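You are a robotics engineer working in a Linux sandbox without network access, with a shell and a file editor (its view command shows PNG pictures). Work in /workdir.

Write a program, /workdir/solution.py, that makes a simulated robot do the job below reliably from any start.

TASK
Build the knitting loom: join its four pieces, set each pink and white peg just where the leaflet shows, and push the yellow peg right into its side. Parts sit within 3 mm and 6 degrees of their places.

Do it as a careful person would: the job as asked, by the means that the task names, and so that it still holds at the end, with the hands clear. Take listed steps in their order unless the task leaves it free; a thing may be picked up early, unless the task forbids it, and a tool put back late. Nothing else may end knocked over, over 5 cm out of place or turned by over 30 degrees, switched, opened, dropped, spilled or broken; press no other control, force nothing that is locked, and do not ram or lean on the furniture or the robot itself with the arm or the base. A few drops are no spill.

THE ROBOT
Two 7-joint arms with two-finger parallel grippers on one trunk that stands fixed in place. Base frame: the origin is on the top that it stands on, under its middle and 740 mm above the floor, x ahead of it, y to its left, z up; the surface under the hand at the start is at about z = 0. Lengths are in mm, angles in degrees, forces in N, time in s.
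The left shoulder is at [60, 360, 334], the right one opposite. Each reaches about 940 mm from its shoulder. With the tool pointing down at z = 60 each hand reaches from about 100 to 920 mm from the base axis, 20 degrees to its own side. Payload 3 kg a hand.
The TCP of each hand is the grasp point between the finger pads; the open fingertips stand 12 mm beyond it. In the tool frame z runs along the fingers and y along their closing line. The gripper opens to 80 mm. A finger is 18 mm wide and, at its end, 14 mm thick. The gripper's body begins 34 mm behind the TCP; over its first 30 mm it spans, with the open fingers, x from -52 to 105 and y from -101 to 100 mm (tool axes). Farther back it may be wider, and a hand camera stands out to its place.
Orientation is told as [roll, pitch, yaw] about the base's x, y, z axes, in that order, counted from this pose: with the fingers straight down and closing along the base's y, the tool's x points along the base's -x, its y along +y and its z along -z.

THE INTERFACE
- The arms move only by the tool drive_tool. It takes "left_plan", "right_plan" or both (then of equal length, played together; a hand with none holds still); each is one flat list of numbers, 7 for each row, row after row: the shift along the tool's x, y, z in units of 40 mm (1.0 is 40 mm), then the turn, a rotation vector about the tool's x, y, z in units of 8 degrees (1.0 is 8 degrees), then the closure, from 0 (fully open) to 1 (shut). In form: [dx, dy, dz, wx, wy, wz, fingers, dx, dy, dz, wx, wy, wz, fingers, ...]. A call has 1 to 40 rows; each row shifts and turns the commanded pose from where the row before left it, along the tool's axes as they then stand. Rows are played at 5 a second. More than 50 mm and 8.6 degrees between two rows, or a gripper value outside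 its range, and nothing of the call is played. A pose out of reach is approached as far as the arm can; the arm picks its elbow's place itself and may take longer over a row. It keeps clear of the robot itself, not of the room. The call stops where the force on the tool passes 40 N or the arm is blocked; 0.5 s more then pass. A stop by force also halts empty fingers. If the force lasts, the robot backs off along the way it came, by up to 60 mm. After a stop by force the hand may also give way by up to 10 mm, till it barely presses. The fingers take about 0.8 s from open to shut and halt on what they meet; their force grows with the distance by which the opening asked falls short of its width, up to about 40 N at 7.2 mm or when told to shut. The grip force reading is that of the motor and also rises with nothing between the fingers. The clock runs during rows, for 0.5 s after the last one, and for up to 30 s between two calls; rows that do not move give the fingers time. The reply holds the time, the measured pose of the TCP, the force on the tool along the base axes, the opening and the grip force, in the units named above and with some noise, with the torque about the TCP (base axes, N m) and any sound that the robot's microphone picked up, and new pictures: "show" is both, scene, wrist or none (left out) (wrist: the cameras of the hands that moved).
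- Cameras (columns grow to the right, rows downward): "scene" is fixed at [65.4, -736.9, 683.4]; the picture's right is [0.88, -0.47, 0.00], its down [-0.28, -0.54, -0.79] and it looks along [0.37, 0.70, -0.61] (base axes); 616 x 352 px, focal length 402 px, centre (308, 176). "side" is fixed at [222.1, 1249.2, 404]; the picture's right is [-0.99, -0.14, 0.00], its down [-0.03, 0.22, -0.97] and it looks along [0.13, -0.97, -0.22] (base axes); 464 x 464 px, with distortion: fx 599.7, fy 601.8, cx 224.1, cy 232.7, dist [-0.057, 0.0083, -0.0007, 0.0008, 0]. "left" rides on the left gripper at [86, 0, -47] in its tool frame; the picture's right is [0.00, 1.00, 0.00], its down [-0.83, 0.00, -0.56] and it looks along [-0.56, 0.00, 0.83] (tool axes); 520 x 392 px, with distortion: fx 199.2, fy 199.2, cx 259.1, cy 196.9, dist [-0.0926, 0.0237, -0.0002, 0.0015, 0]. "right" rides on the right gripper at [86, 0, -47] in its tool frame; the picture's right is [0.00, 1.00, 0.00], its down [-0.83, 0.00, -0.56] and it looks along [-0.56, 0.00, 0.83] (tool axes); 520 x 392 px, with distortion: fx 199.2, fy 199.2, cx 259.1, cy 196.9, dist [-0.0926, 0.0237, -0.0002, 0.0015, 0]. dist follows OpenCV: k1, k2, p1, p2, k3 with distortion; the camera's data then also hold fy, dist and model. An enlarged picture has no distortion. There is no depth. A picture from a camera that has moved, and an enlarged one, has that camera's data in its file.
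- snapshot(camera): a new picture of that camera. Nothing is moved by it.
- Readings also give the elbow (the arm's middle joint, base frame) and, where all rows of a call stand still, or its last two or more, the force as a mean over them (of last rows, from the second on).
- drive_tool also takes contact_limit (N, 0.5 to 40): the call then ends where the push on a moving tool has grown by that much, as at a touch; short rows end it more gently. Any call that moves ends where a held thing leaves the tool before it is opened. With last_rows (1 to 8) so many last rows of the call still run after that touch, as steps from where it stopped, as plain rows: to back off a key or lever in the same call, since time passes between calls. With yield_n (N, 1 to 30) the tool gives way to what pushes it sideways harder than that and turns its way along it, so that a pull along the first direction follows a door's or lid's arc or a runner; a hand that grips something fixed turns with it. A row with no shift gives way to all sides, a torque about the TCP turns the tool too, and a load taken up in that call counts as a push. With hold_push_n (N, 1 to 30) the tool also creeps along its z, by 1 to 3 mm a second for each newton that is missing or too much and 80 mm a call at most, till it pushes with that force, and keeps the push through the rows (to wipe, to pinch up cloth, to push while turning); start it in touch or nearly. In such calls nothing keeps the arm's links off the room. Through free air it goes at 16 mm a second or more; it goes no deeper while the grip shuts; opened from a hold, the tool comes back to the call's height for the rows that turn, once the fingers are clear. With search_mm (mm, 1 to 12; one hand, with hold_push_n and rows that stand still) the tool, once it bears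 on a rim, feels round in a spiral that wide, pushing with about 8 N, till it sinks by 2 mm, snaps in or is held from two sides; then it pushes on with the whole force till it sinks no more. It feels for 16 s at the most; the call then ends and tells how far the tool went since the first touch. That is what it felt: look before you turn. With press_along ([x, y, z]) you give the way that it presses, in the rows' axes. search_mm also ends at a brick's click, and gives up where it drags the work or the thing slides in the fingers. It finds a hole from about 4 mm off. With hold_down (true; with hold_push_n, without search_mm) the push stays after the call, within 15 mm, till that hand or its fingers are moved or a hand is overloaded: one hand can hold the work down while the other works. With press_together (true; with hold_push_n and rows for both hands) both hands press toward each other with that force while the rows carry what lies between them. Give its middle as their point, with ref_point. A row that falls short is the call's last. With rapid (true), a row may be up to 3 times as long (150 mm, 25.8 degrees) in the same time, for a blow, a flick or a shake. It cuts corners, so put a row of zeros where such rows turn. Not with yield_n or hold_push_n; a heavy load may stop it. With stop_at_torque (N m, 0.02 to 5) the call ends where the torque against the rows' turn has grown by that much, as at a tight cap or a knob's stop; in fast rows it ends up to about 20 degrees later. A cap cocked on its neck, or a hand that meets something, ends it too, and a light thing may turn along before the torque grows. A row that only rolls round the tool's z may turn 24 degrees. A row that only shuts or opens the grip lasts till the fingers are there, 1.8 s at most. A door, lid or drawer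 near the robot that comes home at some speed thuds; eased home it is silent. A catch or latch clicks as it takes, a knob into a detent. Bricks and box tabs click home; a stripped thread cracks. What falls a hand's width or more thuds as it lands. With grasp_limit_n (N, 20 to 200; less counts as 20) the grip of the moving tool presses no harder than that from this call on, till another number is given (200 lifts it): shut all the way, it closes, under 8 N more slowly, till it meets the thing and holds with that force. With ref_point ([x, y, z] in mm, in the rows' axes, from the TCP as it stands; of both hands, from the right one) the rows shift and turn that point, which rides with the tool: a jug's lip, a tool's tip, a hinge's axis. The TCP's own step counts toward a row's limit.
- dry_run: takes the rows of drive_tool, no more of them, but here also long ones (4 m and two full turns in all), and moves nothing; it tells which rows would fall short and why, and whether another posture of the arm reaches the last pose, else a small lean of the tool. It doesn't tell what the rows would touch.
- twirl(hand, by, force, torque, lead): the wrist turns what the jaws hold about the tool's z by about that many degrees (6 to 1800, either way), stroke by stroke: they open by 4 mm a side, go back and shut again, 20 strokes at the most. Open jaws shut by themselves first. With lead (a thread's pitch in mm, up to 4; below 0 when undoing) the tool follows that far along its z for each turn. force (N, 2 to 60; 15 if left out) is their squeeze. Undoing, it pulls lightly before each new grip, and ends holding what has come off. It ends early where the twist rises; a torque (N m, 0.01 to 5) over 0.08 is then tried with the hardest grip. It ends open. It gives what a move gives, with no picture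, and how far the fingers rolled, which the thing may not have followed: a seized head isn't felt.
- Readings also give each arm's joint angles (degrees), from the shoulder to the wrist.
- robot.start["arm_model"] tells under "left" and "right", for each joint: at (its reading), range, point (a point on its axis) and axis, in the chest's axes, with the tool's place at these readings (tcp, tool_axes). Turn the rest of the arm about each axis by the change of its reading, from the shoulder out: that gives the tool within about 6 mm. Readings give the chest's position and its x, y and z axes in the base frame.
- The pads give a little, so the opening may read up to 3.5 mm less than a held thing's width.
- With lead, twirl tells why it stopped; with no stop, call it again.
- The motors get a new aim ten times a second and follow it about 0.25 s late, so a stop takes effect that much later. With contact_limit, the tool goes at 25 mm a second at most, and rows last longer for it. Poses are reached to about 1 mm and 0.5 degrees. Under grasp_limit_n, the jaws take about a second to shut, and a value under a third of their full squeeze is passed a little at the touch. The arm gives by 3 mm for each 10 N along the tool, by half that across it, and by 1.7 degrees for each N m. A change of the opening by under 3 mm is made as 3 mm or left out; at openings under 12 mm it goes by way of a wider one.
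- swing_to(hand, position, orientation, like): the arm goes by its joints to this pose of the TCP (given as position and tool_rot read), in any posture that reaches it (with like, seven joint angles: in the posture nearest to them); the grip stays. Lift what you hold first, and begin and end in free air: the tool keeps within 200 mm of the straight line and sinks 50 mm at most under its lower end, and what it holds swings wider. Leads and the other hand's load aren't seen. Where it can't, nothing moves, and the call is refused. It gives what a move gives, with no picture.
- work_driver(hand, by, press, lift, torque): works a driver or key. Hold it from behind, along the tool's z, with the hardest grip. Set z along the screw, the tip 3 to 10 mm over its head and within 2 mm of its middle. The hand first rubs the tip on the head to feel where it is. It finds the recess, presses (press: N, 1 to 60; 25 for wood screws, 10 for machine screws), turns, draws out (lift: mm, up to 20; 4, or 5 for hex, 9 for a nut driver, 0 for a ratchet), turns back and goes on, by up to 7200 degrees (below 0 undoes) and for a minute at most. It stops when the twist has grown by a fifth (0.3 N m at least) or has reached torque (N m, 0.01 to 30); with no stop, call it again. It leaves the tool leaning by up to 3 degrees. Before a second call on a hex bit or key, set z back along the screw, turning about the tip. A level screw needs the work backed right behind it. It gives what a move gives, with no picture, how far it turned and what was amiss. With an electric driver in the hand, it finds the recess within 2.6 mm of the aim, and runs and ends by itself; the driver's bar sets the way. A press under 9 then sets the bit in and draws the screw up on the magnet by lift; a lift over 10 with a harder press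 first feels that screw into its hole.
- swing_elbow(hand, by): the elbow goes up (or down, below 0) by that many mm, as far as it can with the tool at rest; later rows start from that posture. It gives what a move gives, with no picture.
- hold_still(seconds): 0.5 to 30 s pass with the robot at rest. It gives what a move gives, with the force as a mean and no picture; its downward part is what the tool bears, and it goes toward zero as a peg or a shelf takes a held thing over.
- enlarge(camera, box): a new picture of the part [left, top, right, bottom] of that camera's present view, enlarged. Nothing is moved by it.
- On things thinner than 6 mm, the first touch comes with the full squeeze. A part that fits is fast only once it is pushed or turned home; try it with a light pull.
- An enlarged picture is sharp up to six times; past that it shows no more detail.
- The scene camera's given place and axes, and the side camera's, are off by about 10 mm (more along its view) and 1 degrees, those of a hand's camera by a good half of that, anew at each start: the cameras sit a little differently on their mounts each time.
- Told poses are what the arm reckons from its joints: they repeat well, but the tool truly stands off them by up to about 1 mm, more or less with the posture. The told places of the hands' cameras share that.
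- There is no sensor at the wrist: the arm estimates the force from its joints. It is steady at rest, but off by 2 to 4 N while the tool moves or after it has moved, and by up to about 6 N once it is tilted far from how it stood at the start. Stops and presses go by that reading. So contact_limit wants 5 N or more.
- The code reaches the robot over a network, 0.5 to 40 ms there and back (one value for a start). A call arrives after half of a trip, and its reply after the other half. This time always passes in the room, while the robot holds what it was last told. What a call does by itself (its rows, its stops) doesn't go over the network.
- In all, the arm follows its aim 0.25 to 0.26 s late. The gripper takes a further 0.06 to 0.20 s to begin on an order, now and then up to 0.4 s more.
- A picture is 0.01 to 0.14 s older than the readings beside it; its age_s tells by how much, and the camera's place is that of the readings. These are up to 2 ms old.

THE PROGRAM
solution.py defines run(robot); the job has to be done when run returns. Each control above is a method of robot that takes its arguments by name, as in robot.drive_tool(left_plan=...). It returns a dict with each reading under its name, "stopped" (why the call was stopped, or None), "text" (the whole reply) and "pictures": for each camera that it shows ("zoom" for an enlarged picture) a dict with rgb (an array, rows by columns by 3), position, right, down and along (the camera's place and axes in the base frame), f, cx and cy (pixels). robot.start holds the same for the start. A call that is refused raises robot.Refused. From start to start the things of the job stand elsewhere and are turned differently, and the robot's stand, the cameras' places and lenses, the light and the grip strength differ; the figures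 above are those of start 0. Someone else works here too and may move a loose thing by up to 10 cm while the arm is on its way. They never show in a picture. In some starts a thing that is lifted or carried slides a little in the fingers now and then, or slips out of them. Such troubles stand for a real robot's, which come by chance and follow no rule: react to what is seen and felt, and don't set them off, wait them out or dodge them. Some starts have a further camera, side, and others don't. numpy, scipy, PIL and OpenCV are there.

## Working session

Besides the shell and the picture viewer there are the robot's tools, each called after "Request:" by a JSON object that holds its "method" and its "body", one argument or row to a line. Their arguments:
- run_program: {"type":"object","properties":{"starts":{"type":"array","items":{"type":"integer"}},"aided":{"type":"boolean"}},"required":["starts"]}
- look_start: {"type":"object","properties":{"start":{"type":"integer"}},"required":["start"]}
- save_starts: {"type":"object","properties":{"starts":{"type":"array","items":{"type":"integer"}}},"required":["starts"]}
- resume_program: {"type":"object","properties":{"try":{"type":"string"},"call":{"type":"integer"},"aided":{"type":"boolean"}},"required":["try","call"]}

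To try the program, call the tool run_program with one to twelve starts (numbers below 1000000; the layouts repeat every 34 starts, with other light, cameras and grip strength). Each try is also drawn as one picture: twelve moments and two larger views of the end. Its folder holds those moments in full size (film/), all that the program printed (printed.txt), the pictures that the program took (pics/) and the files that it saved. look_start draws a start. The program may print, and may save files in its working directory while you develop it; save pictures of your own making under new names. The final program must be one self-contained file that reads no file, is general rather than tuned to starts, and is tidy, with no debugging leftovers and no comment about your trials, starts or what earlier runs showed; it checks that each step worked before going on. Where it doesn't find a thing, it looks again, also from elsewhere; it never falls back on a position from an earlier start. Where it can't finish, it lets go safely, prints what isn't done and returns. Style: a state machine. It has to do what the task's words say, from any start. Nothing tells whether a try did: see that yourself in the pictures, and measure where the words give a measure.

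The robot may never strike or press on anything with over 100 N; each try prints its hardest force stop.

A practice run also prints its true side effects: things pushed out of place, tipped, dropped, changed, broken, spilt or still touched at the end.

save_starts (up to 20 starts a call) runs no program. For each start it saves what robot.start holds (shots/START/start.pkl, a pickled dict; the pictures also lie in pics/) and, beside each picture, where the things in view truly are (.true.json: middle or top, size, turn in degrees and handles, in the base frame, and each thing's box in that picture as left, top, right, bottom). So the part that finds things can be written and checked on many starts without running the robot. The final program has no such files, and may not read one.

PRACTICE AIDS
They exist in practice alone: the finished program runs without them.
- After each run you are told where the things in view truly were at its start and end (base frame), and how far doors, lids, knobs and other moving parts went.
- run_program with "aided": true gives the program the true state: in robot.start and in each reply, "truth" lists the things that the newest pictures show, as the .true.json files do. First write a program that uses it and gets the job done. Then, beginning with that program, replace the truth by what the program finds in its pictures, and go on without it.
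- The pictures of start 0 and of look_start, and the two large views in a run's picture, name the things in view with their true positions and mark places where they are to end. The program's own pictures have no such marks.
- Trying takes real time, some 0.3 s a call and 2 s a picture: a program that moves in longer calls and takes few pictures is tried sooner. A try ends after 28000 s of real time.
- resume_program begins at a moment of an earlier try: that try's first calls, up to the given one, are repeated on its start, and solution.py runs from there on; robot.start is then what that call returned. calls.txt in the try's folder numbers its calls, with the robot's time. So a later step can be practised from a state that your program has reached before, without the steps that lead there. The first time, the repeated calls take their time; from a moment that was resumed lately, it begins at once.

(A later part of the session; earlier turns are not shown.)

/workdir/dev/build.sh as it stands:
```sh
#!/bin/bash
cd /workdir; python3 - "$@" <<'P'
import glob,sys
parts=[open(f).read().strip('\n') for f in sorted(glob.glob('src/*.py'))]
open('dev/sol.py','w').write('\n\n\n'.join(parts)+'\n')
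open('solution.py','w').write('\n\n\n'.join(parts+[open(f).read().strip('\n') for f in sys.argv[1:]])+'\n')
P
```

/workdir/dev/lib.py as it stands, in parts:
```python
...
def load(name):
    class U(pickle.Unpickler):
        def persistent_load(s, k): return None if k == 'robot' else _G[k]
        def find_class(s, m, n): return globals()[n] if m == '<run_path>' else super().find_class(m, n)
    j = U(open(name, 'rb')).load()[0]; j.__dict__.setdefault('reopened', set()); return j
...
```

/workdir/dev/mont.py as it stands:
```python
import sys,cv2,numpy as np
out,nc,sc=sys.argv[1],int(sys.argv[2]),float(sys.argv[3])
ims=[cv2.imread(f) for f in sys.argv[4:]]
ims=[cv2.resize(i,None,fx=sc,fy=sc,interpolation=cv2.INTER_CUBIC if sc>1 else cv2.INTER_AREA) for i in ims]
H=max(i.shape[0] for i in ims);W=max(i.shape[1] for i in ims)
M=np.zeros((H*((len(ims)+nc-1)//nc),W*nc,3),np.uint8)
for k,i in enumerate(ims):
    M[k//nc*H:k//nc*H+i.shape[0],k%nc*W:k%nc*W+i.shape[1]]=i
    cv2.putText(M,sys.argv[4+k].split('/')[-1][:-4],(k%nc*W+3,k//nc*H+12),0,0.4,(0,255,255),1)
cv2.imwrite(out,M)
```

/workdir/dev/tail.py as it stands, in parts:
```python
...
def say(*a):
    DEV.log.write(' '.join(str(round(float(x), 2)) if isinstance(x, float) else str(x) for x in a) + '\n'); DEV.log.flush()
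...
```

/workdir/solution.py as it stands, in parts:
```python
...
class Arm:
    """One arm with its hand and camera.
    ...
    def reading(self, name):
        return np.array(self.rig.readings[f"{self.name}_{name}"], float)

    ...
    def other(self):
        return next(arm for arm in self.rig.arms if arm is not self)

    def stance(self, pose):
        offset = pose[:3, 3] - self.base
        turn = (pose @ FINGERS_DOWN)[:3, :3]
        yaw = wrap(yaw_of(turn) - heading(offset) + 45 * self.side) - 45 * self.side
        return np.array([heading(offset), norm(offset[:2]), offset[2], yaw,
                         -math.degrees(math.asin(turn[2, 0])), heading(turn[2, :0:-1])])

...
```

Request:
{"method": "run_program", "body": {
  "starts": [232,233,234,235,236,237,238,239]
}}

```text
start 232: the program ran to its end; ended at 825 s after 633 calls; force stops 0; side effects: none; picture: runs/074_start232/film.png
truly, at the start (base frame, mm): knitting loom bar middle [200.0, -104.0, 11.0], turned -38.0 degrees; knitting loom bar middle [409.0, 114.0, 11.0], turned -166.0 degrees; knitting loom bend middle [240.0, 85.0, 11.0], turned -69.0 degrees; knitting loom bend middle [391.0, -21.0, 11.0], turned 168.0 degrees; loom peg middle [249.0, 331.0, 26.0], turned -86.0 degrees; loom peg middle [226.0, 225.0, 36.0], turned -101.0 degrees; loom peg middle [278.0, 259.0, 36.0], turned -101.0 degrees; loom peg middle [269.0, 216.0, 36.0], turned -101.0 degrees; loom peg middle [321.0, 251.0, 36.0], turned -101.0 degrees; loom peg middle [312.0, 207.0, 36.0], turned -101.0 degrees; loom peg middle [364.0, 242.0, 36.0], turned -101.0 degrees; loom peg middle [302.0, -335.0, 36.0], turned -105.0 degrees; loom peg middle [148.0, -254.0, 26.0], turned -144.0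 degrees; loom peg middle [212.0, -304.0, 26.0], turned -39.0 degrees; loom peg middle [333.0, -389.0, 36.0], turned -105.0 degrees; loom peg middle [354.0, -259.0, 26.0], turned -118.0 degrees
truly, at the end (base frame, mm): knitting loom bar middle [373.0, 554.0, 11.0], turned -90.0 degrees; knitting loom bar middle [472.0, 553.0, 11.0], turned 90.0 degrees; knitting loom bend middle [422.0, 643.0, 11.0], turned 90.0 degrees; knitting loom bend middle [422.0, 463.0, 11.0], turned -91.0 degrees; loom peg middle [373.0, 516.0, 34.0], turned -117.0 degrees; loom peg middle [468.0, 630.0, 34.0], turned -36.0 degrees; loom peg middle [403.0, 657.0, 34.0], turned -132.0 degrees; loom peg middle [373.0, 592.0, 34.0], turned -32.0 degrees; loom peg middle [469.0, 476.0, 34.0], turned -71.0 degrees; loom peg middle [472.0, 553.0, 34.0], turned -43.0 degrees; loom peg middle [403.0, 450.0, 34.0], turned -66.0 degrees; loom peg middle [442.0, 657.0, 34.0], turned -33.0 degrees; loom peg middle [473.0, 515.0, 34.0], turned -57.0 degrees; loom peg middle [472.0, 591.0, 34.0], turned 155.0 degrees; loom peg middle [441.0, 449.0, 34.0], turned 150.0 degrees; loom peg middle [376.0, 630.0, 34.0], turned 28.0 degrees
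FETCH: the purple bar is not where it was
The loom is built.

start 233: the program ran to its end; ended at 1033 s after 800 calls; force stops 0; side effects: none; picture: runs/074_start233/film.png
truly, at the start (base frame, mm): knitting loom bar middle [307.0, -403.0, 11.0], turned 4.0 degrees; knitting loom bar middle [219.0, -300.0, 11.0], turned 68.0 degrees; knitting loom bend middle [233.0, -142.0, 11.0], turned -137.0 degrees; knitting loom bend middle [379.0, -242.0, 11.0], turned -23.0 degrees; loom peg middle [203.0, -42.0, 26.0], turned -146.0 degrees; loom peg middle [280.0, -25.0, 36.0], turned -84.0 degrees; loom peg middle [319.0, 23.0, 36.0], turned -84.0 degrees; loom peg middle [324.0, -21.0, 36.0], turned -84.0 degrees; loom peg middle [363.0, 27.0, 36.0], turned -84.0 degrees; loom peg middle [367.0, -16.0, 36.0], turned -84.0 degrees; loom peg middle [407.0, 32.0, 36.0], turned -84.0 degrees; loom peg middle [162.0, -455.0, 26.0], turned 49.0 degrees; loom peg middle [211.0, -723.0, 6.0], turned -12.0 degrees; loom peg middle [446.0, -416.0, 26.0], turned -67.0 degrees; loom peg middle [266.0, -683.0, 36.0], turned -98.0 degrees; loom peg middle [379.0, -480.0, 26.0], turned -118.0 degrees
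truly, at the end (base frame, mm): knitting loom bar middle [455.0, 244.0, 11.0], turned 136.0 degrees; knitting loom bar middle [385.0, 173.0, 11.0], turned 136.0 degrees; knitting loom bend middle [356.0, 270.0, 11.0], turned 136.0 degrees; knitting loom bend middle [485.0, 146.0, 11.0], turned -44.0 degrees; loom peg middle [360.0, 294.0, 34.0], turned 155.0 degrees; loom peg middle [483.0, 217.0, 34.0], turned -4.0 degrees; loom peg middle [428.0, 270.0, 34.0], turned -84.0 degrees; loom peg middle [508.0, 150.0, 34.0], turned -18.0 degrees; loom peg middle [444.0, 122.0, 34.0], turned -70.0 degrees; loom peg middle [333.0, 228.0, 34.0], turned -79.0 degrees; loom peg middle [386.0, 173.0, 34.0], turned -104.0 degrees; loom peg middle [333.0, 267.0, 34.0], turned 74.0 degrees; loom peg middle [398.0, 294.0, 34.0], turned -118.0 degrees; loom peg middle [413.0, 146.0, 34.0], turned 24.0 degrees; loom peg middle [482.0, 123.0, 34.0], turned -28.0 degrees; loom peg middle [455.0, 244.0, 34.0], turned -33.0 degrees
CARRY: the left hand did not arrive: stopped in row 4 (left hand): the held thing left the tool; the commanded pose is now the measured one
CARRY: the right hand did not arrive: out of reach
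The loom is built.

start 234: the program ran to its end; ended at 766 s after 603 calls; force stops 0; side effects: none; picture: runs/074_start234/film.png
truly, at the start (base frame, mm): knitting loom bar middle [340.0, -221.0, 11.0], turned -66.0 degrees; knitting loom bar middle [403.0, -69.0, 11.0], turned -52.0 degrees; knitting loom bend middle [221.0, -146.0, 11.0], turned -149.0 degrees; knitting loom bend middle [283.0, -412.0, 11.0], turned 2.0 degrees; loom peg middle [143.0, 133.0, 26.0], turned 112.0 degrees; loom peg middle [191.0, 67.0, 36.0], turned -101.0 degrees; loom peg middle [242.0, 102.0, 36.0], turned -101.0 degrees; loom peg middle [234.0, 59.0, 36.0], turned -101.0 degrees; loom peg middle [285.0, 94.0, 36.0], turned -101.0 degrees; loom peg middle [420.0, 65.0, 26.0], turned -150.0 degrees; loom peg middle [329.0, 86.0, 36.0], turned -101.0 degrees; loom peg middle [356.0, -441.0, 6.0], turned -172.0 degrees; loom peg middle [192.0, -632.0, 26.0], turned -35.0 degrees; loom peg middle [422.0, -493.0, 36.0], turned -94.0 degrees; loom peg middle [419.0, -537.0, 36.0], turned -94.0 degrees; loom peg middle [466.0, -496.0, 36.0], turned -94.0 degrees
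truly, at the end (base frame, mm): knitting loom bar middle [333.0, -120.0, 11.0], turned 136.0 degrees; knitting loom bar middle [263.0, -191.0, 11.0], turned -44.0 degrees; knitting loom bend middle [234.0, -93.0, 11.0], turned 135.0 degrees; knitting loom bend middle [363.0, -218.0, 11.0], turned -44.0 degrees; loom peg middle [321.0, -242.0, 34.0], turned 130.0 degrees; loom peg middle [263.0, -191.0, 34.0], turned -110.0 degrees; loom peg middle [238.0, -69.0, 34.0], turned -103.0 degrees; loom peg middle [306.0, -94.0, 34.0], turned -136.0 degrees; loom peg middle [361.0, -146.0, 34.0], turned -136.0 degrees; loom peg middle [386.0, -214.0, 34.0], turned 179.0 degrees; loom peg middle [211.0, -135.0, 34.0], turned -124.0 degrees; loom peg middle [236.0, -164.0, 34.0], turned 162.0 degrees; loom peg middle [359.0, -241.0, 34.0], turned 39.0 degrees; loom peg middle [386.0, -176.0, 34.0], turned -12.0 degrees; loom peg middle [276.0, -69.0, 34.0], turned 61.0 degrees; loom peg middle [211.0, -96.0, 34.0], turned -76.0 degrees
The loom is built.

start 235: the program ran to its end; ended at 768 s after 593 calls; force stops 0; side effects: none; picture: runs/074_start235/film.png
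truly, at the start (base frame, mm): knitting loom bar middle [199.0, -35.0, 11.0], turned 126.0 degrees; knitting loom bar middle [309.0, -220.0, 11.0], turned -146.0 degrees; knitting loom bend middle [322.0, 127.0, 11.0], turned 91.0 degrees; knitting loom bend middle [401.0, -18.0, 11.0], turned -3.0 degrees; loom peg middle [201.0, 222.0, 26.0], turned -141.0 degrees; loom peg middle [269.0, 218.0, 36.0], turned -90.0 degrees; loom peg middle [313.0, 262.0, 36.0], turned -90.0 degrees; loom peg middle [313.0, 218.0, 36.0], turned -90.0 degrees; loom peg middle [357.0, 262.0, 36.0], turned -90.0 degrees; loom peg middle [357.0, 218.0, 36.0], turned -90.0 degrees; loom peg middle [401.0, 262.0, 36.0], turned -90.0 degrees; loom peg middle [172.0, -164.0, 26.0], turned 56.0 degrees; loom peg middle [234.0, -435.0, 26.0], turned -115.0 degrees; loom peg middle [208.0, -285.0, 26.0], turned 12.0 degrees; loom peg middle [168.0, -237.0, 26.0], turned -21.0 degrees; loom peg middle [413.0, -217.0, 26.0], turned -66.0 degrees
truly, at the end (base frame, mm): knitting loom bar middle [301.0, 3.0, 11.0], turned 76.0 degrees; knitting loom bar middle [205.0, 28.0, 11.0], turned -104.0 degrees; knitting loom bend middle [275.0, 102.0, 11.0], turned 75.0 degrees; knitting loom bend middle [231.0, -72.0, 11.0], turned -104.0 degrees; loom peg middle [310.0, 40.0, 34.0], turned -170.0 degrees; loom peg middle [190.0, -48.0, 34.0], turned -106.0 degrees; loom peg middle [205.0, 27.0, 34.0], turned -46.0 degrees; loom peg middle [297.0, 111.0, 34.0], turned -136.0 degrees; loom peg middle [227.0, 101.0, 34.0], turned -28.0 degrees; loom peg middle [292.0, -34.0, 34.0], turned -93.0 degrees; loom peg middle [247.0, -90.0, 34.0], turned -136.0 degrees; loom peg middle [301.0, 3.0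, 34.0], turned 95.0 degrees; loom peg middle [214.0, 64.0, 34.0], turned -32.0 degrees; loom peg middle [210.0, -81.0, 34.0], turned 102.0 degrees; loom peg middle [196.0, -9.0, 34.0], turned 27.0 degrees; loom peg middle [279.0, -70.0, 34.0], turned -48.0 degrees
The loom is built.

start 236: the program ran to its end; ended at 870 s after 649 calls; force stops 0; side effects: none; picture: runs/074_start236/film.png
truly, at the start (base frame, mm): knitting loom bar middle [286.0, -61.0, 11.0], turned -120.0 degrees; knitting loom bar middle [429.0, -40.0, 11.0], turned -128.0 degrees; knitting loom bend middle [134.0, 101.0, 11.0], turned -77.0 degrees; knitting loom bend middle [317.0, -242.0, 11.0], turned -54.0 degrees; loom peg middle [279.0, 314.0, 26.0], turned 41.0 degrees; loom peg middle [308.0, 163.0, 36.0], turned -93.0 degrees; loom peg middle [354.0, 204.0, 36.0], turned -93.0 degrees; loom peg middle [352.0, 161.0, 36.0], turned -93.0 degrees; loom peg middle [398.0, 202.0, 36.0], turned -93.0 degrees; loom peg middle [385.0, 133.0, 26.0], turned -13.0 degrees; loom peg middle [403.0, 317.0, 26.0], turned -165.0 degrees; loom peg middle [215.0, -332.0, 26.0], turned 131.0 degrees; loom peg middle [281.0, -465.0, 26.0], turned 124.0 degrees; loom peg middle [313.0, -358.0, 36.0], turned -90.0 degrees; loom peg middle [313.0, -402.0, 36.0], turned -90.0 degrees; loom peg middle [357.0, -358.0, 36.0], turned -90.0 degrees
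truly, at the end (base frame, mm): knitting loom bar middle [392.0, 529.0, 11.0], turned -74.0 degrees; knitting loom bar middle [488.0, 555.0, 11.0], turned -74.0 degrees; knitting loom bend middle [464.0, 456.0, 11.0], turned -75.0 degrees; knitting loom bend middle [416.0, 629.0, 11.0], turned 105.0 degrees; loom peg middle [402.0, 493.0, 34.0], turned 43.0 degrees; loom peg middle [394.0, 637.0, 34.0], turned -1.0 degrees; loom peg middle [464.0, 628.0, 34.0], turned -40.0 degrees; loom peg middle [449.0, 438.0, 34.0], turned -58.0 degrees; loom peg middle [382.0, 566.0, 34.0], turned -39.0 degrees; loom peg middle [489.0, 555.0, 34.0], turned 51.0 degrees; loom peg middle [505.0, 480.0, 34.0], turned -139.0 degrees; loom peg middle [499.0, 519.0, 34.0], turned -125.0 degrees; loom peg middle [375.0, 604.0, 34.0], turned -41.0 degrees; loom peg middle [416.0, 457.0, 34.0], turned 9.0 degrees; loom peg middle [486.0, 447.0, 34.0], turned 47.0 degrees; loom peg middle [431.0, 647.0, 34.0], turned -4.0 degrees
CARRY: the left hand did not arrive: out of reach
The loom is built.

start 237: the program ran to its end; ended at 912 s after 686 calls; force stops 0; side effects: none; picture: runs/074_start237/film.png
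truly, at the start (base frame, mm): knitting loom bar middle [291.0, -103.0, 11.0], turned 81.0 degrees; knitting loom bar middle [152.0, 66.0, 11.0], turned 75.0 degrees; knitting loom bend middle [290.0, 431.0, 11.0], turned -94.0 degrees; knitting loom bend middle [106.0, -148.0, 11.0], turned 61.0 degrees; loom peg middle [262.0, 274.0, 6.0], turned 78.0 degrees; loom peg middle [203.0, 233.0, 26.0], turned 172.0 degrees; loom peg middle [347.0, 243.0, 36.0], turned -106.0 degrees; loom peg middle [335.0, 201.0, 36.0], turned -106.0 degrees; loom peg middle [389.0, 231.0, 36.0], turned -106.0 degrees; loom peg middle [377.0, 189.0, 36.0], turned -106.0 degrees; loom peg middle [491.0, 326.0, 26.0], turned 147.0 degrees; loom peg middle [279.0, -281.0, 36.0], turned -89.0 degrees; loom peg middle [225.0, -385.0, 26.0], turned 12.0 degrees; loom peg middle [323.0, -280.0, 36.0], turned -89.0 degrees; loom peg middle [202.0, -429.0, 26.0], turned -99.0 degrees; loom peg middle [367.0, -279.0, 36.0], turned -89.0 degrees
truly, at the end (base frame, mm): knitting loom bar middle [493.0, -451.0, 11.0], turned -89.0 degrees; knitting loom bar middle [593.0, -450.0, 11.0], turned 91.0 degrees; knitting loom bend middle [541.0, -361.0, 11.0], turned 91.0 degrees; knitting loom bend middle [545.0, -540.0, 11.0], turned -90.0 degrees; loom peg middle [593.0, -450.0, 34.0], turned -3.0 degrees; loom peg middle [526.0, -554.0, 34.0], turned -173.0 degrees; loom peg middle [591.0, -527.0, 34.0], turned -180.0 degrees; loom peg middle [522.0, -347.0, 34.0], turned 166.0 degrees; loom peg middle [588.0, -373.0, 34.0], turned 167.0 degrees; loom peg middle [494.0, -489.0, 34.0], turned -180.0 degrees; loom peg middle [493.0, -413.0, 34.0], turned -23.0 degrees; loom peg middle [594.0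, -488.0, 34.0], turned 96.0 degrees; loom peg middle [592.0, -412.0, 34.0], turned 74.0 degrees; loom peg middle [493.0, -451.0, 34.0], turned -24.0 degrees; loom peg middle [560.0, -346.0, 34.0], turned -114.0 degrees; loom peg middle [564.0, -554.0, 34.0], turned -118.0 degrees
The loom is built.

start 238: the program ran to its end; ended at 817 s after 633 calls; force stops 1, the hardest at 40 N; side effects: none; picture: runs/074_start238/film.png
truly, at the start (base frame, mm): knitting loom bar middle [207.0, -142.0, 11.0], turned -75.0 degrees; knitting loom bar middle [363.0, 153.0, 11.0], turned -160.0 degrees; knitting loom bend middle [272.0, -12.0, 11.0], turned -94.0 degrees; knitting loom bend middle [427.0, -106.0, 11.0], turned -80.0 degrees; loom peg middle [308.0, 336.0, 26.0], turned -92.0 degrees; loom peg middle [364.0, 316.0, 36.0], turned -118.0 degrees; loom peg middle [439.0, 380.0, 6.0], turned 162.0 degrees; loom peg middle [402.0, 296.0, 36.0], turned -118.0 degrees; loom peg middle [462.0, 314.0, 36.0], turned -118.0 degrees; loom peg middle [410.0, 235.0, 6.0], turned 152.0 degrees; loom peg middle [530.0, 295.0, 26.0], turned 170.0 degrees; loom peg middle [228.0, -239.0, 26.0], turned 178.0 degrees; loom peg middle [250.0, -349.0, 26.0], turned 96.0 degrees; loom peg middle [432.0, -291.0, 26.0], turned 61.0 degrees; loom peg middle [408.0, -355.0, 36.0], turned -111.0 degrees; loom peg middle [465.0, -330.0, 36.0], turned -111.0 degrees
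truly, at the end (base frame, mm): knitting loom bar middle [307.0, 57.0, 11.0], turned -165.0 degrees; knitting loom bar middle [332.0, -39.0, 11.0], turned 15.0 degrees; knitting loom bend middle [233.0, -14.0, 11.0], turned -166.0 degrees; knitting loom bend middle [407.0, 32.0, 11.0], turned 15.0 degrees; loom peg middle [271.0, 48.0, 34.0], turned -134.0 degrees; loom peg middle [257.0, -55.0, 34.0], turned 155.0 degrees; loom peg middle [415.0, 54.0, 34.0], turned 78.0 degrees; loom peg middle [405.0, -16.0, 34.0], turned -150.0 degrees; loom peg middle [344.0, 67.0, 34.0], turned -158.0 degrees; loom peg middle [215.0, 2.0, 34.0], turned 154.0 degrees; loom peg middle [332.0, -39.0, 34.0], turned 78.0 degrees; loom peg middle [235.0, 34.0, 34.0], turned -166.0 degrees; loom peg middle [382.0, 73.0, 34.0], turned -157.0 degrees; loom peg middle [295.0, -49.0, 34.0], turned 62.0 degrees; loom peg middle [424.0, 17.0, 34.0], turned -56.0 degrees; loom peg middle [369.0, -29.0, 34.0], turned -81.0 degrees
The loom is built.

start 239: the program ran to its end; ended at 746 s after 586 calls; force stops 0; side effects: none; picture: runs/074_start239/film.png
truly, at the start (base frame, mm): knitting loom bar middle [140.0, 122.0, 11.0], turned -95.0 degrees; knitting loom bar middle [453.0, 148.0, 11.0], turned -108.0 degrees; knitting loom bend middle [324.0, 80.0, 11.0], turned -64.0 degrees; knitting loom bend middle [353.0, -67.0, 11.0], turned -131.0 degrees; loom peg middle [340.0, 401.0, 26.0], turned 57.0 degrees; loom peg middle [202.0, 296.0, 36.0], turned -86.0 degrees; loom peg middle [243.0, 343.0, 36.0], turned -86.0 degrees; loom peg middle [246.0, 299.0, 36.0], turned -86.0 degrees; loom peg middle [287.0, 346.0, 36.0], turned -86.0 degrees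; loom peg middle [290.0, 302.0, 36.0], turned -86.0 degrees; loom peg middle [470.0, 286.0, 26.0], turned 53.0 degrees; loom peg middle [258.0, -253.0, 36.0], turned -88.0 degrees; loom peg middle [166.0, -239.0, 26.0], turned 91.0 degrees; loom peg middle [302.0, -251.0, 36.0], turned -88.0 degrees; loom peg middle [304.0, -295.0, 36.0], turned -88.0 degrees; loom peg middle [334.0, -204.0, 6.0], turned -180.0 degrees
truly, at the end (base frame, mm): knitting loom bar middle [393.0, 543.0, 11.0], turned -74.0 degrees; knitting loom bar middle [489.0, 570.0, 11.0], turned -74.0 degrees; knitting loom bend middle [416.0, 643.0, 11.0], turned 106.0 degrees; knitting loom bend middle [466.0, 470.0, 11.0], turned -74.0 degrees; loom peg middle [489.0, 570.0, 34.0], turned 90.0 degrees; loom peg middle [464.0, 643.0, 34.0], turned -95.0 degrees; loom peg middle [451.0, 452.0, 34.0], turned -56.0 degrees; loom peg middle [394.0, 650.0, 34.0], turned -35.0 degrees; loom peg middle [404.0, 506.0, 34.0], turned -60.0 degrees; loom peg middle [383.0, 579.0, 34.0], turned -23.0 degrees; loom peg middle [507.0, 496.0, 34.0], turned 86.0 degrees; loom peg middle [479.0, 606.0, 34.0], turned 17.0 degrees; loom peg middle [375.0, 617.0, 34.0], turned -100.0 degrees; loom peg middle [500.0, 534.0, 34.0], turned -37.0 degrees; loom peg middle [430.0, 661.0, 34.0], turned 33.0 degrees; loom peg middle [488.0, 462.0, 34.0], turned -40.0 degrees
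The loom is built.
```

```bash
cd /workdir; cat dev/ends.py; python3 dev/ends.py 074; for s in 233 236; do echo == $s; grep -n "short\|reach\|blocked" runs/074_start$s/calls.txt | cut -c1-400 | head; done; head -c 1500 runs/074_start236/calls.txt
```

```text
"""montage of the first inspection picture (from the side hole's side) of each start of a run"""
import sys,glob,os,subprocess
pre=sys.argv[1]; fs=[]
for d in sorted(glob.glob(f'/workdir/runs/{pre}_start*')):
    calls=[l for l in open(d+'/calls.txt')]
    files=sorted(glob.glob(d+'/pics/*_zoom.png'),key=lambda f:int(os.path.basename(f).split('_')[0]))
    # the inspection pictures follow the last grip; count enlarge calls after the last dry_run-free check
    idx=[k for k,l in enumerate(calls) if 'enlarge' in l]
    n=0
    for a,b in zip(idx[::-1],idx[-2::-1]):
        if any('dry_run' in l for l in calls[b:a]): n+=1
        else: break
    print(d.split('_')[-1],n)
    fs.append(files[-n])
subprocess.run(['python3','/workdir/dev/mont.py','/tmp/a.png','4','0.62']+fs)
start232 2
start233 2
start234 2
start235 2
start236 2
start237 2
start238 2
start239 2
== 233
== 236
1 1.1 s drive_tool
2 3.4 s drive_tool
3 6.0 s swing_to
4 8.1 s swing_to
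5 8.8 s drive_tool
6 10.6 s swing_to
7 10.7 s enlarge
8 10.7 s enlarge
9 10.7 s enlarge
10 10.7 s enlarge
11 12.4 s swing_to
12 12.4 s enlarge
13 12.4 s enlarge
14 12.4 s enlarge
15 12.4 s enlarge
16 14.3 s swing_to
17 14.3 s enlarge
18 14.3 s enlarge
19 14.3 s enlarge
20 14.3 s enlarge
21 16.0 s swing_to
22 16.0 s enlarge
23 16.0 s enlarge
24 16.0 s enlarge
25 16.1 s enlarge
26 17.9 s swing_to
27 17.9 s enlarge
28 17.9 s enlarge
29 17.9 s enlarge
30 17.9 s enlarge
31 21.6 s swing_to
32 22.2 s drive_tool
33 23.0 s swing_to
34 23.0 s enlarge
35 23.0 s enlarge
36 23.0 s enlarge
37 23.0 s enlarge
38 24.9 s swing_to
39 24.9 s enlarge
40 24.9 s enlarge
41 24.9 s enlarge
42 24.9 s enlarge
43 26.7 s swing_to
44 26.7 s enlarge
45 26.8 s enlarge
46 26.8 s enlarge
47 26.8 s enlarge
48 28.6 s swing_to
49 28.6 s enlarge
50 28.6 s enlarge
51 28.6 s enlarge
52 28.7 s enlarge
53 32.3 s swing_to
54 62.3 s dry_run
55 69.0 s drive_tool
56 69.0 s enlarge
57 94.6 s drive_tool
58 98.1 s swing_to
59 98.1 s dry_run
60 99.2 s drive_tool
61 105.9 s drive_tool
62 106.0 s enlarge
63 106.8 s drive_tool
64 109.1 s drive_tool
65 109.1 s enlarge
66 110.4 s drive_tool
67 111.7 s drive_tool
68 111.7 s enlarge
69 116.7 s drive_tool
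70 116.7 s enlarge
71 119.7 s drive_tool
72 119.7 s enlarge
73 120.9 s drive_tool
74 122.5 s drive_tool
75 123.3 s drive_tool
76 124.7 s drive_tool
77 124.7 s enlarge
78 124.8 s dry_run
79 128.5 s drive_tool
80
```

View /tmp/a.png

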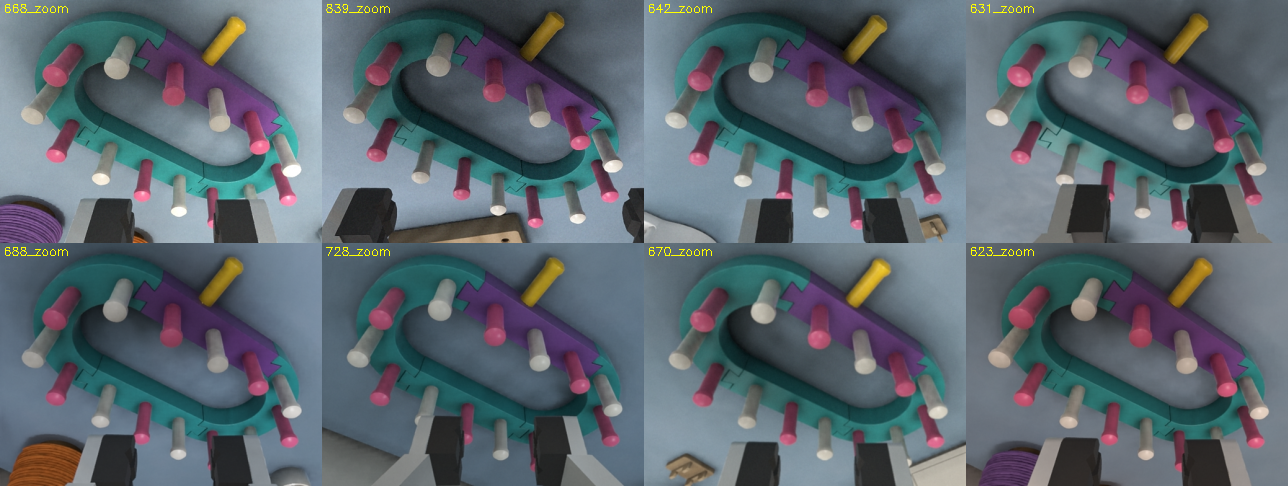

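```bash
cd /workdir && for s in 233 236; do echo == $s; python3 - <<E
import json,glob,os
L=[l.split() for l in open('runs/074_start$s/calls.txt')]
sw=[k for k,l in enumerate(L) if l[3]=='swing_to' and k+4<len(L) and all(L[k+j][3]=='enlarge' for j in range(1,5))]
first=[k for k in sw if k-5 not in sw and k-8 not in sw and k-7 not in sw]
print([L[k][0] for k in first])
files=sorted(glob.glob('runs/074_start$s/pics/*_zoom.png'),key=lambda f:int(os.path.basename(f).split('_')[0]))
calls=[k for k,l in enumerate(L) if l[3]=='enlarge']
pm=dict(zip(calls[::-1],files[::-1]))
for k in first[1:]:
    print('--')
    for j in range(k-24,k):
        extra=''
        if j in pm:
            d=json.load(open(pm[j][:-4]+'.json')); extra=os.path.basename(pm[j])+' '+str([round(x) for x in d['position']])+str([round(x,2) for x in d['along']])
        print(*L[j],extra)
E
done
```

```text
== 233
['6', '125', '670']
--
101 153.5 s enlarge 115_zoom.png [546, 218, 87][-0.28, -0.47, -0.84]
102 155.7 s drive_tool 
103 155.7 s enlarge 117_zoom.png [547, 218, 76][-0.28, -0.47, -0.84]
104 155.9 s enlarge 118_zoom.png [547, 218, 76][-0.28, -0.47, -0.84]
105 158.5 s drive_tool 
106 158.5 s enlarge 121_zoom.png [547, 218, 63][-0.28, -0.48, -0.83]
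107 159.9 s drive_tool 
108 161.2 s drive_tool 
109 161.2 s enlarge 124_zoom.png [546, 218, 133][-0.28, -0.47, -0.83]
110 161.5 s dry_run 
111 162.2 s drive_tool 
112 165.9 s drive_tool 
113 165.9 s enlarge 128_zoom.png [209, -34, 132][-0.02, -0.56, -0.83]
114 166.7 s drive_tool 
115 169.0 s drive_tool 
116 169.0 s enlarge 132_zoom.png [211, -33, 62][-0.02, -0.56, -0.83]
117 170.5 s drive_tool 
118 171.7 s drive_tool 
119 172.8 s drive_tool 
120 174.1 s drive_tool 
121 175.6 s drive_tool 
122 178.1 s drive_tool 
123 181.1 s swing_to 
124 182.0 s drive_tool 
--
646 822.2 s enlarge 688_zoom.png [486, 274, 87][-0.56, 0.14, -0.82]
647 823.6 s drive_tool 
648 823.6 s enlarge 690_zoom.png [486, 274, 87][-0.56, 0.14, -0.82]
649 825.0 s drive_tool 
650 825.0 s enlarge 692_zoom.png [485, 273, 157][-0.56, 0.14, -0.82]
651 826.0 s dry_run 
652 826.8 s drive_tool 
653 835.3 s drive_tool 
654 837.0 s drive_tool 
655 837.0 s enlarge 697_zoom.png [148, -452, 202][-0.33, 0.1, -0.94]
656 837.8 s drive_tool 
657 840.1 s drive_tool 
658 840.1 s enlarge 700_zoom.png [152, -452, 132][-0.34, 0.11, -0.93]
659 841.1 s drive_tool 
660 844.2 s drive_tool 
661 846.5 s drive_tool 
662 851.2 s drive_tool 
663 852.1 s drive_tool 
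664 852.1 s enlarge 706_zoom.png [152, -453, 132][-0.33, 0.1, -0.94]
665 853.5 s drive_tool 
666 854.4 s drive_tool 
667 858.1 s drive_tool 
668 861.6 s swing_to 
669 863.1 s drive_tool 
== 236
['6', '547']
--
523 699.8 s drive_tool 
524 699.8 s enlarge 564_zoom.png [327, 528, 161][0.29, 0.5, -0.82]
525 702.8 s swing_to 
526 702.8 s dry_run 
527 703.5 s drive_tool 
528 712.1 s drive_tool 
529 714.4 s drive_tool 
530 714.4 s enlarge 571_zoom.png [317, -307, 141][-0.01, -0.75, -0.66]
531 715.3 s drive_tool 
532 717.6 s drive_tool 
533 717.6 s enlarge 574_zoom.png [312, -305, 67][-0.01, -0.76, -0.65]
534 718.4 s drive_tool 
535 719.3 s drive_tool 
536 720.8 s drive_tool 
537 722.3 s drive_tool 
538 724.9 s drive_tool 
539 729.8 s drive_tool 
540 730.7 s drive_tool 
541 730.7 s enlarge 582_zoom.png [299, -115, 56][-0.0, -0.76, -0.65]
542 732.1 s drive_tool 
543 733.0 s drive_tool 
544 736.2 s drive_tool 
545 741.3 s swing_to 
546 742.4 s drive_tool 
```

```bash
cd /workdir && cp solution.py /tmp/solution_074.py && rm -rf /tmp/src_074 && cp -r src /tmp/src_074 && cat >> dev/tail.py <<'E'
_move = Arm.move
def move(self, *p, **k):
    start = self.pose; q0 = self.reading('joint angles')
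    try: return _move(self, *p, **k)
    except Trouble:
        say('    MOVE', self.name, 'from', self.stance(start).round(), q0, 'way', [None if x is None else self.stance(x).round().tolist() for x in p], 'at', self.stance(self.pose).round(), self.reading('joint angles'), 'other', self.other.parked)
        say('    TEXT', self.rig.readings['text'][:700].replace('\n', ' | '))
        raise
Arm.move = move
E
bash dev/build.sh dev/tail.py
```

```text
(no output)
```

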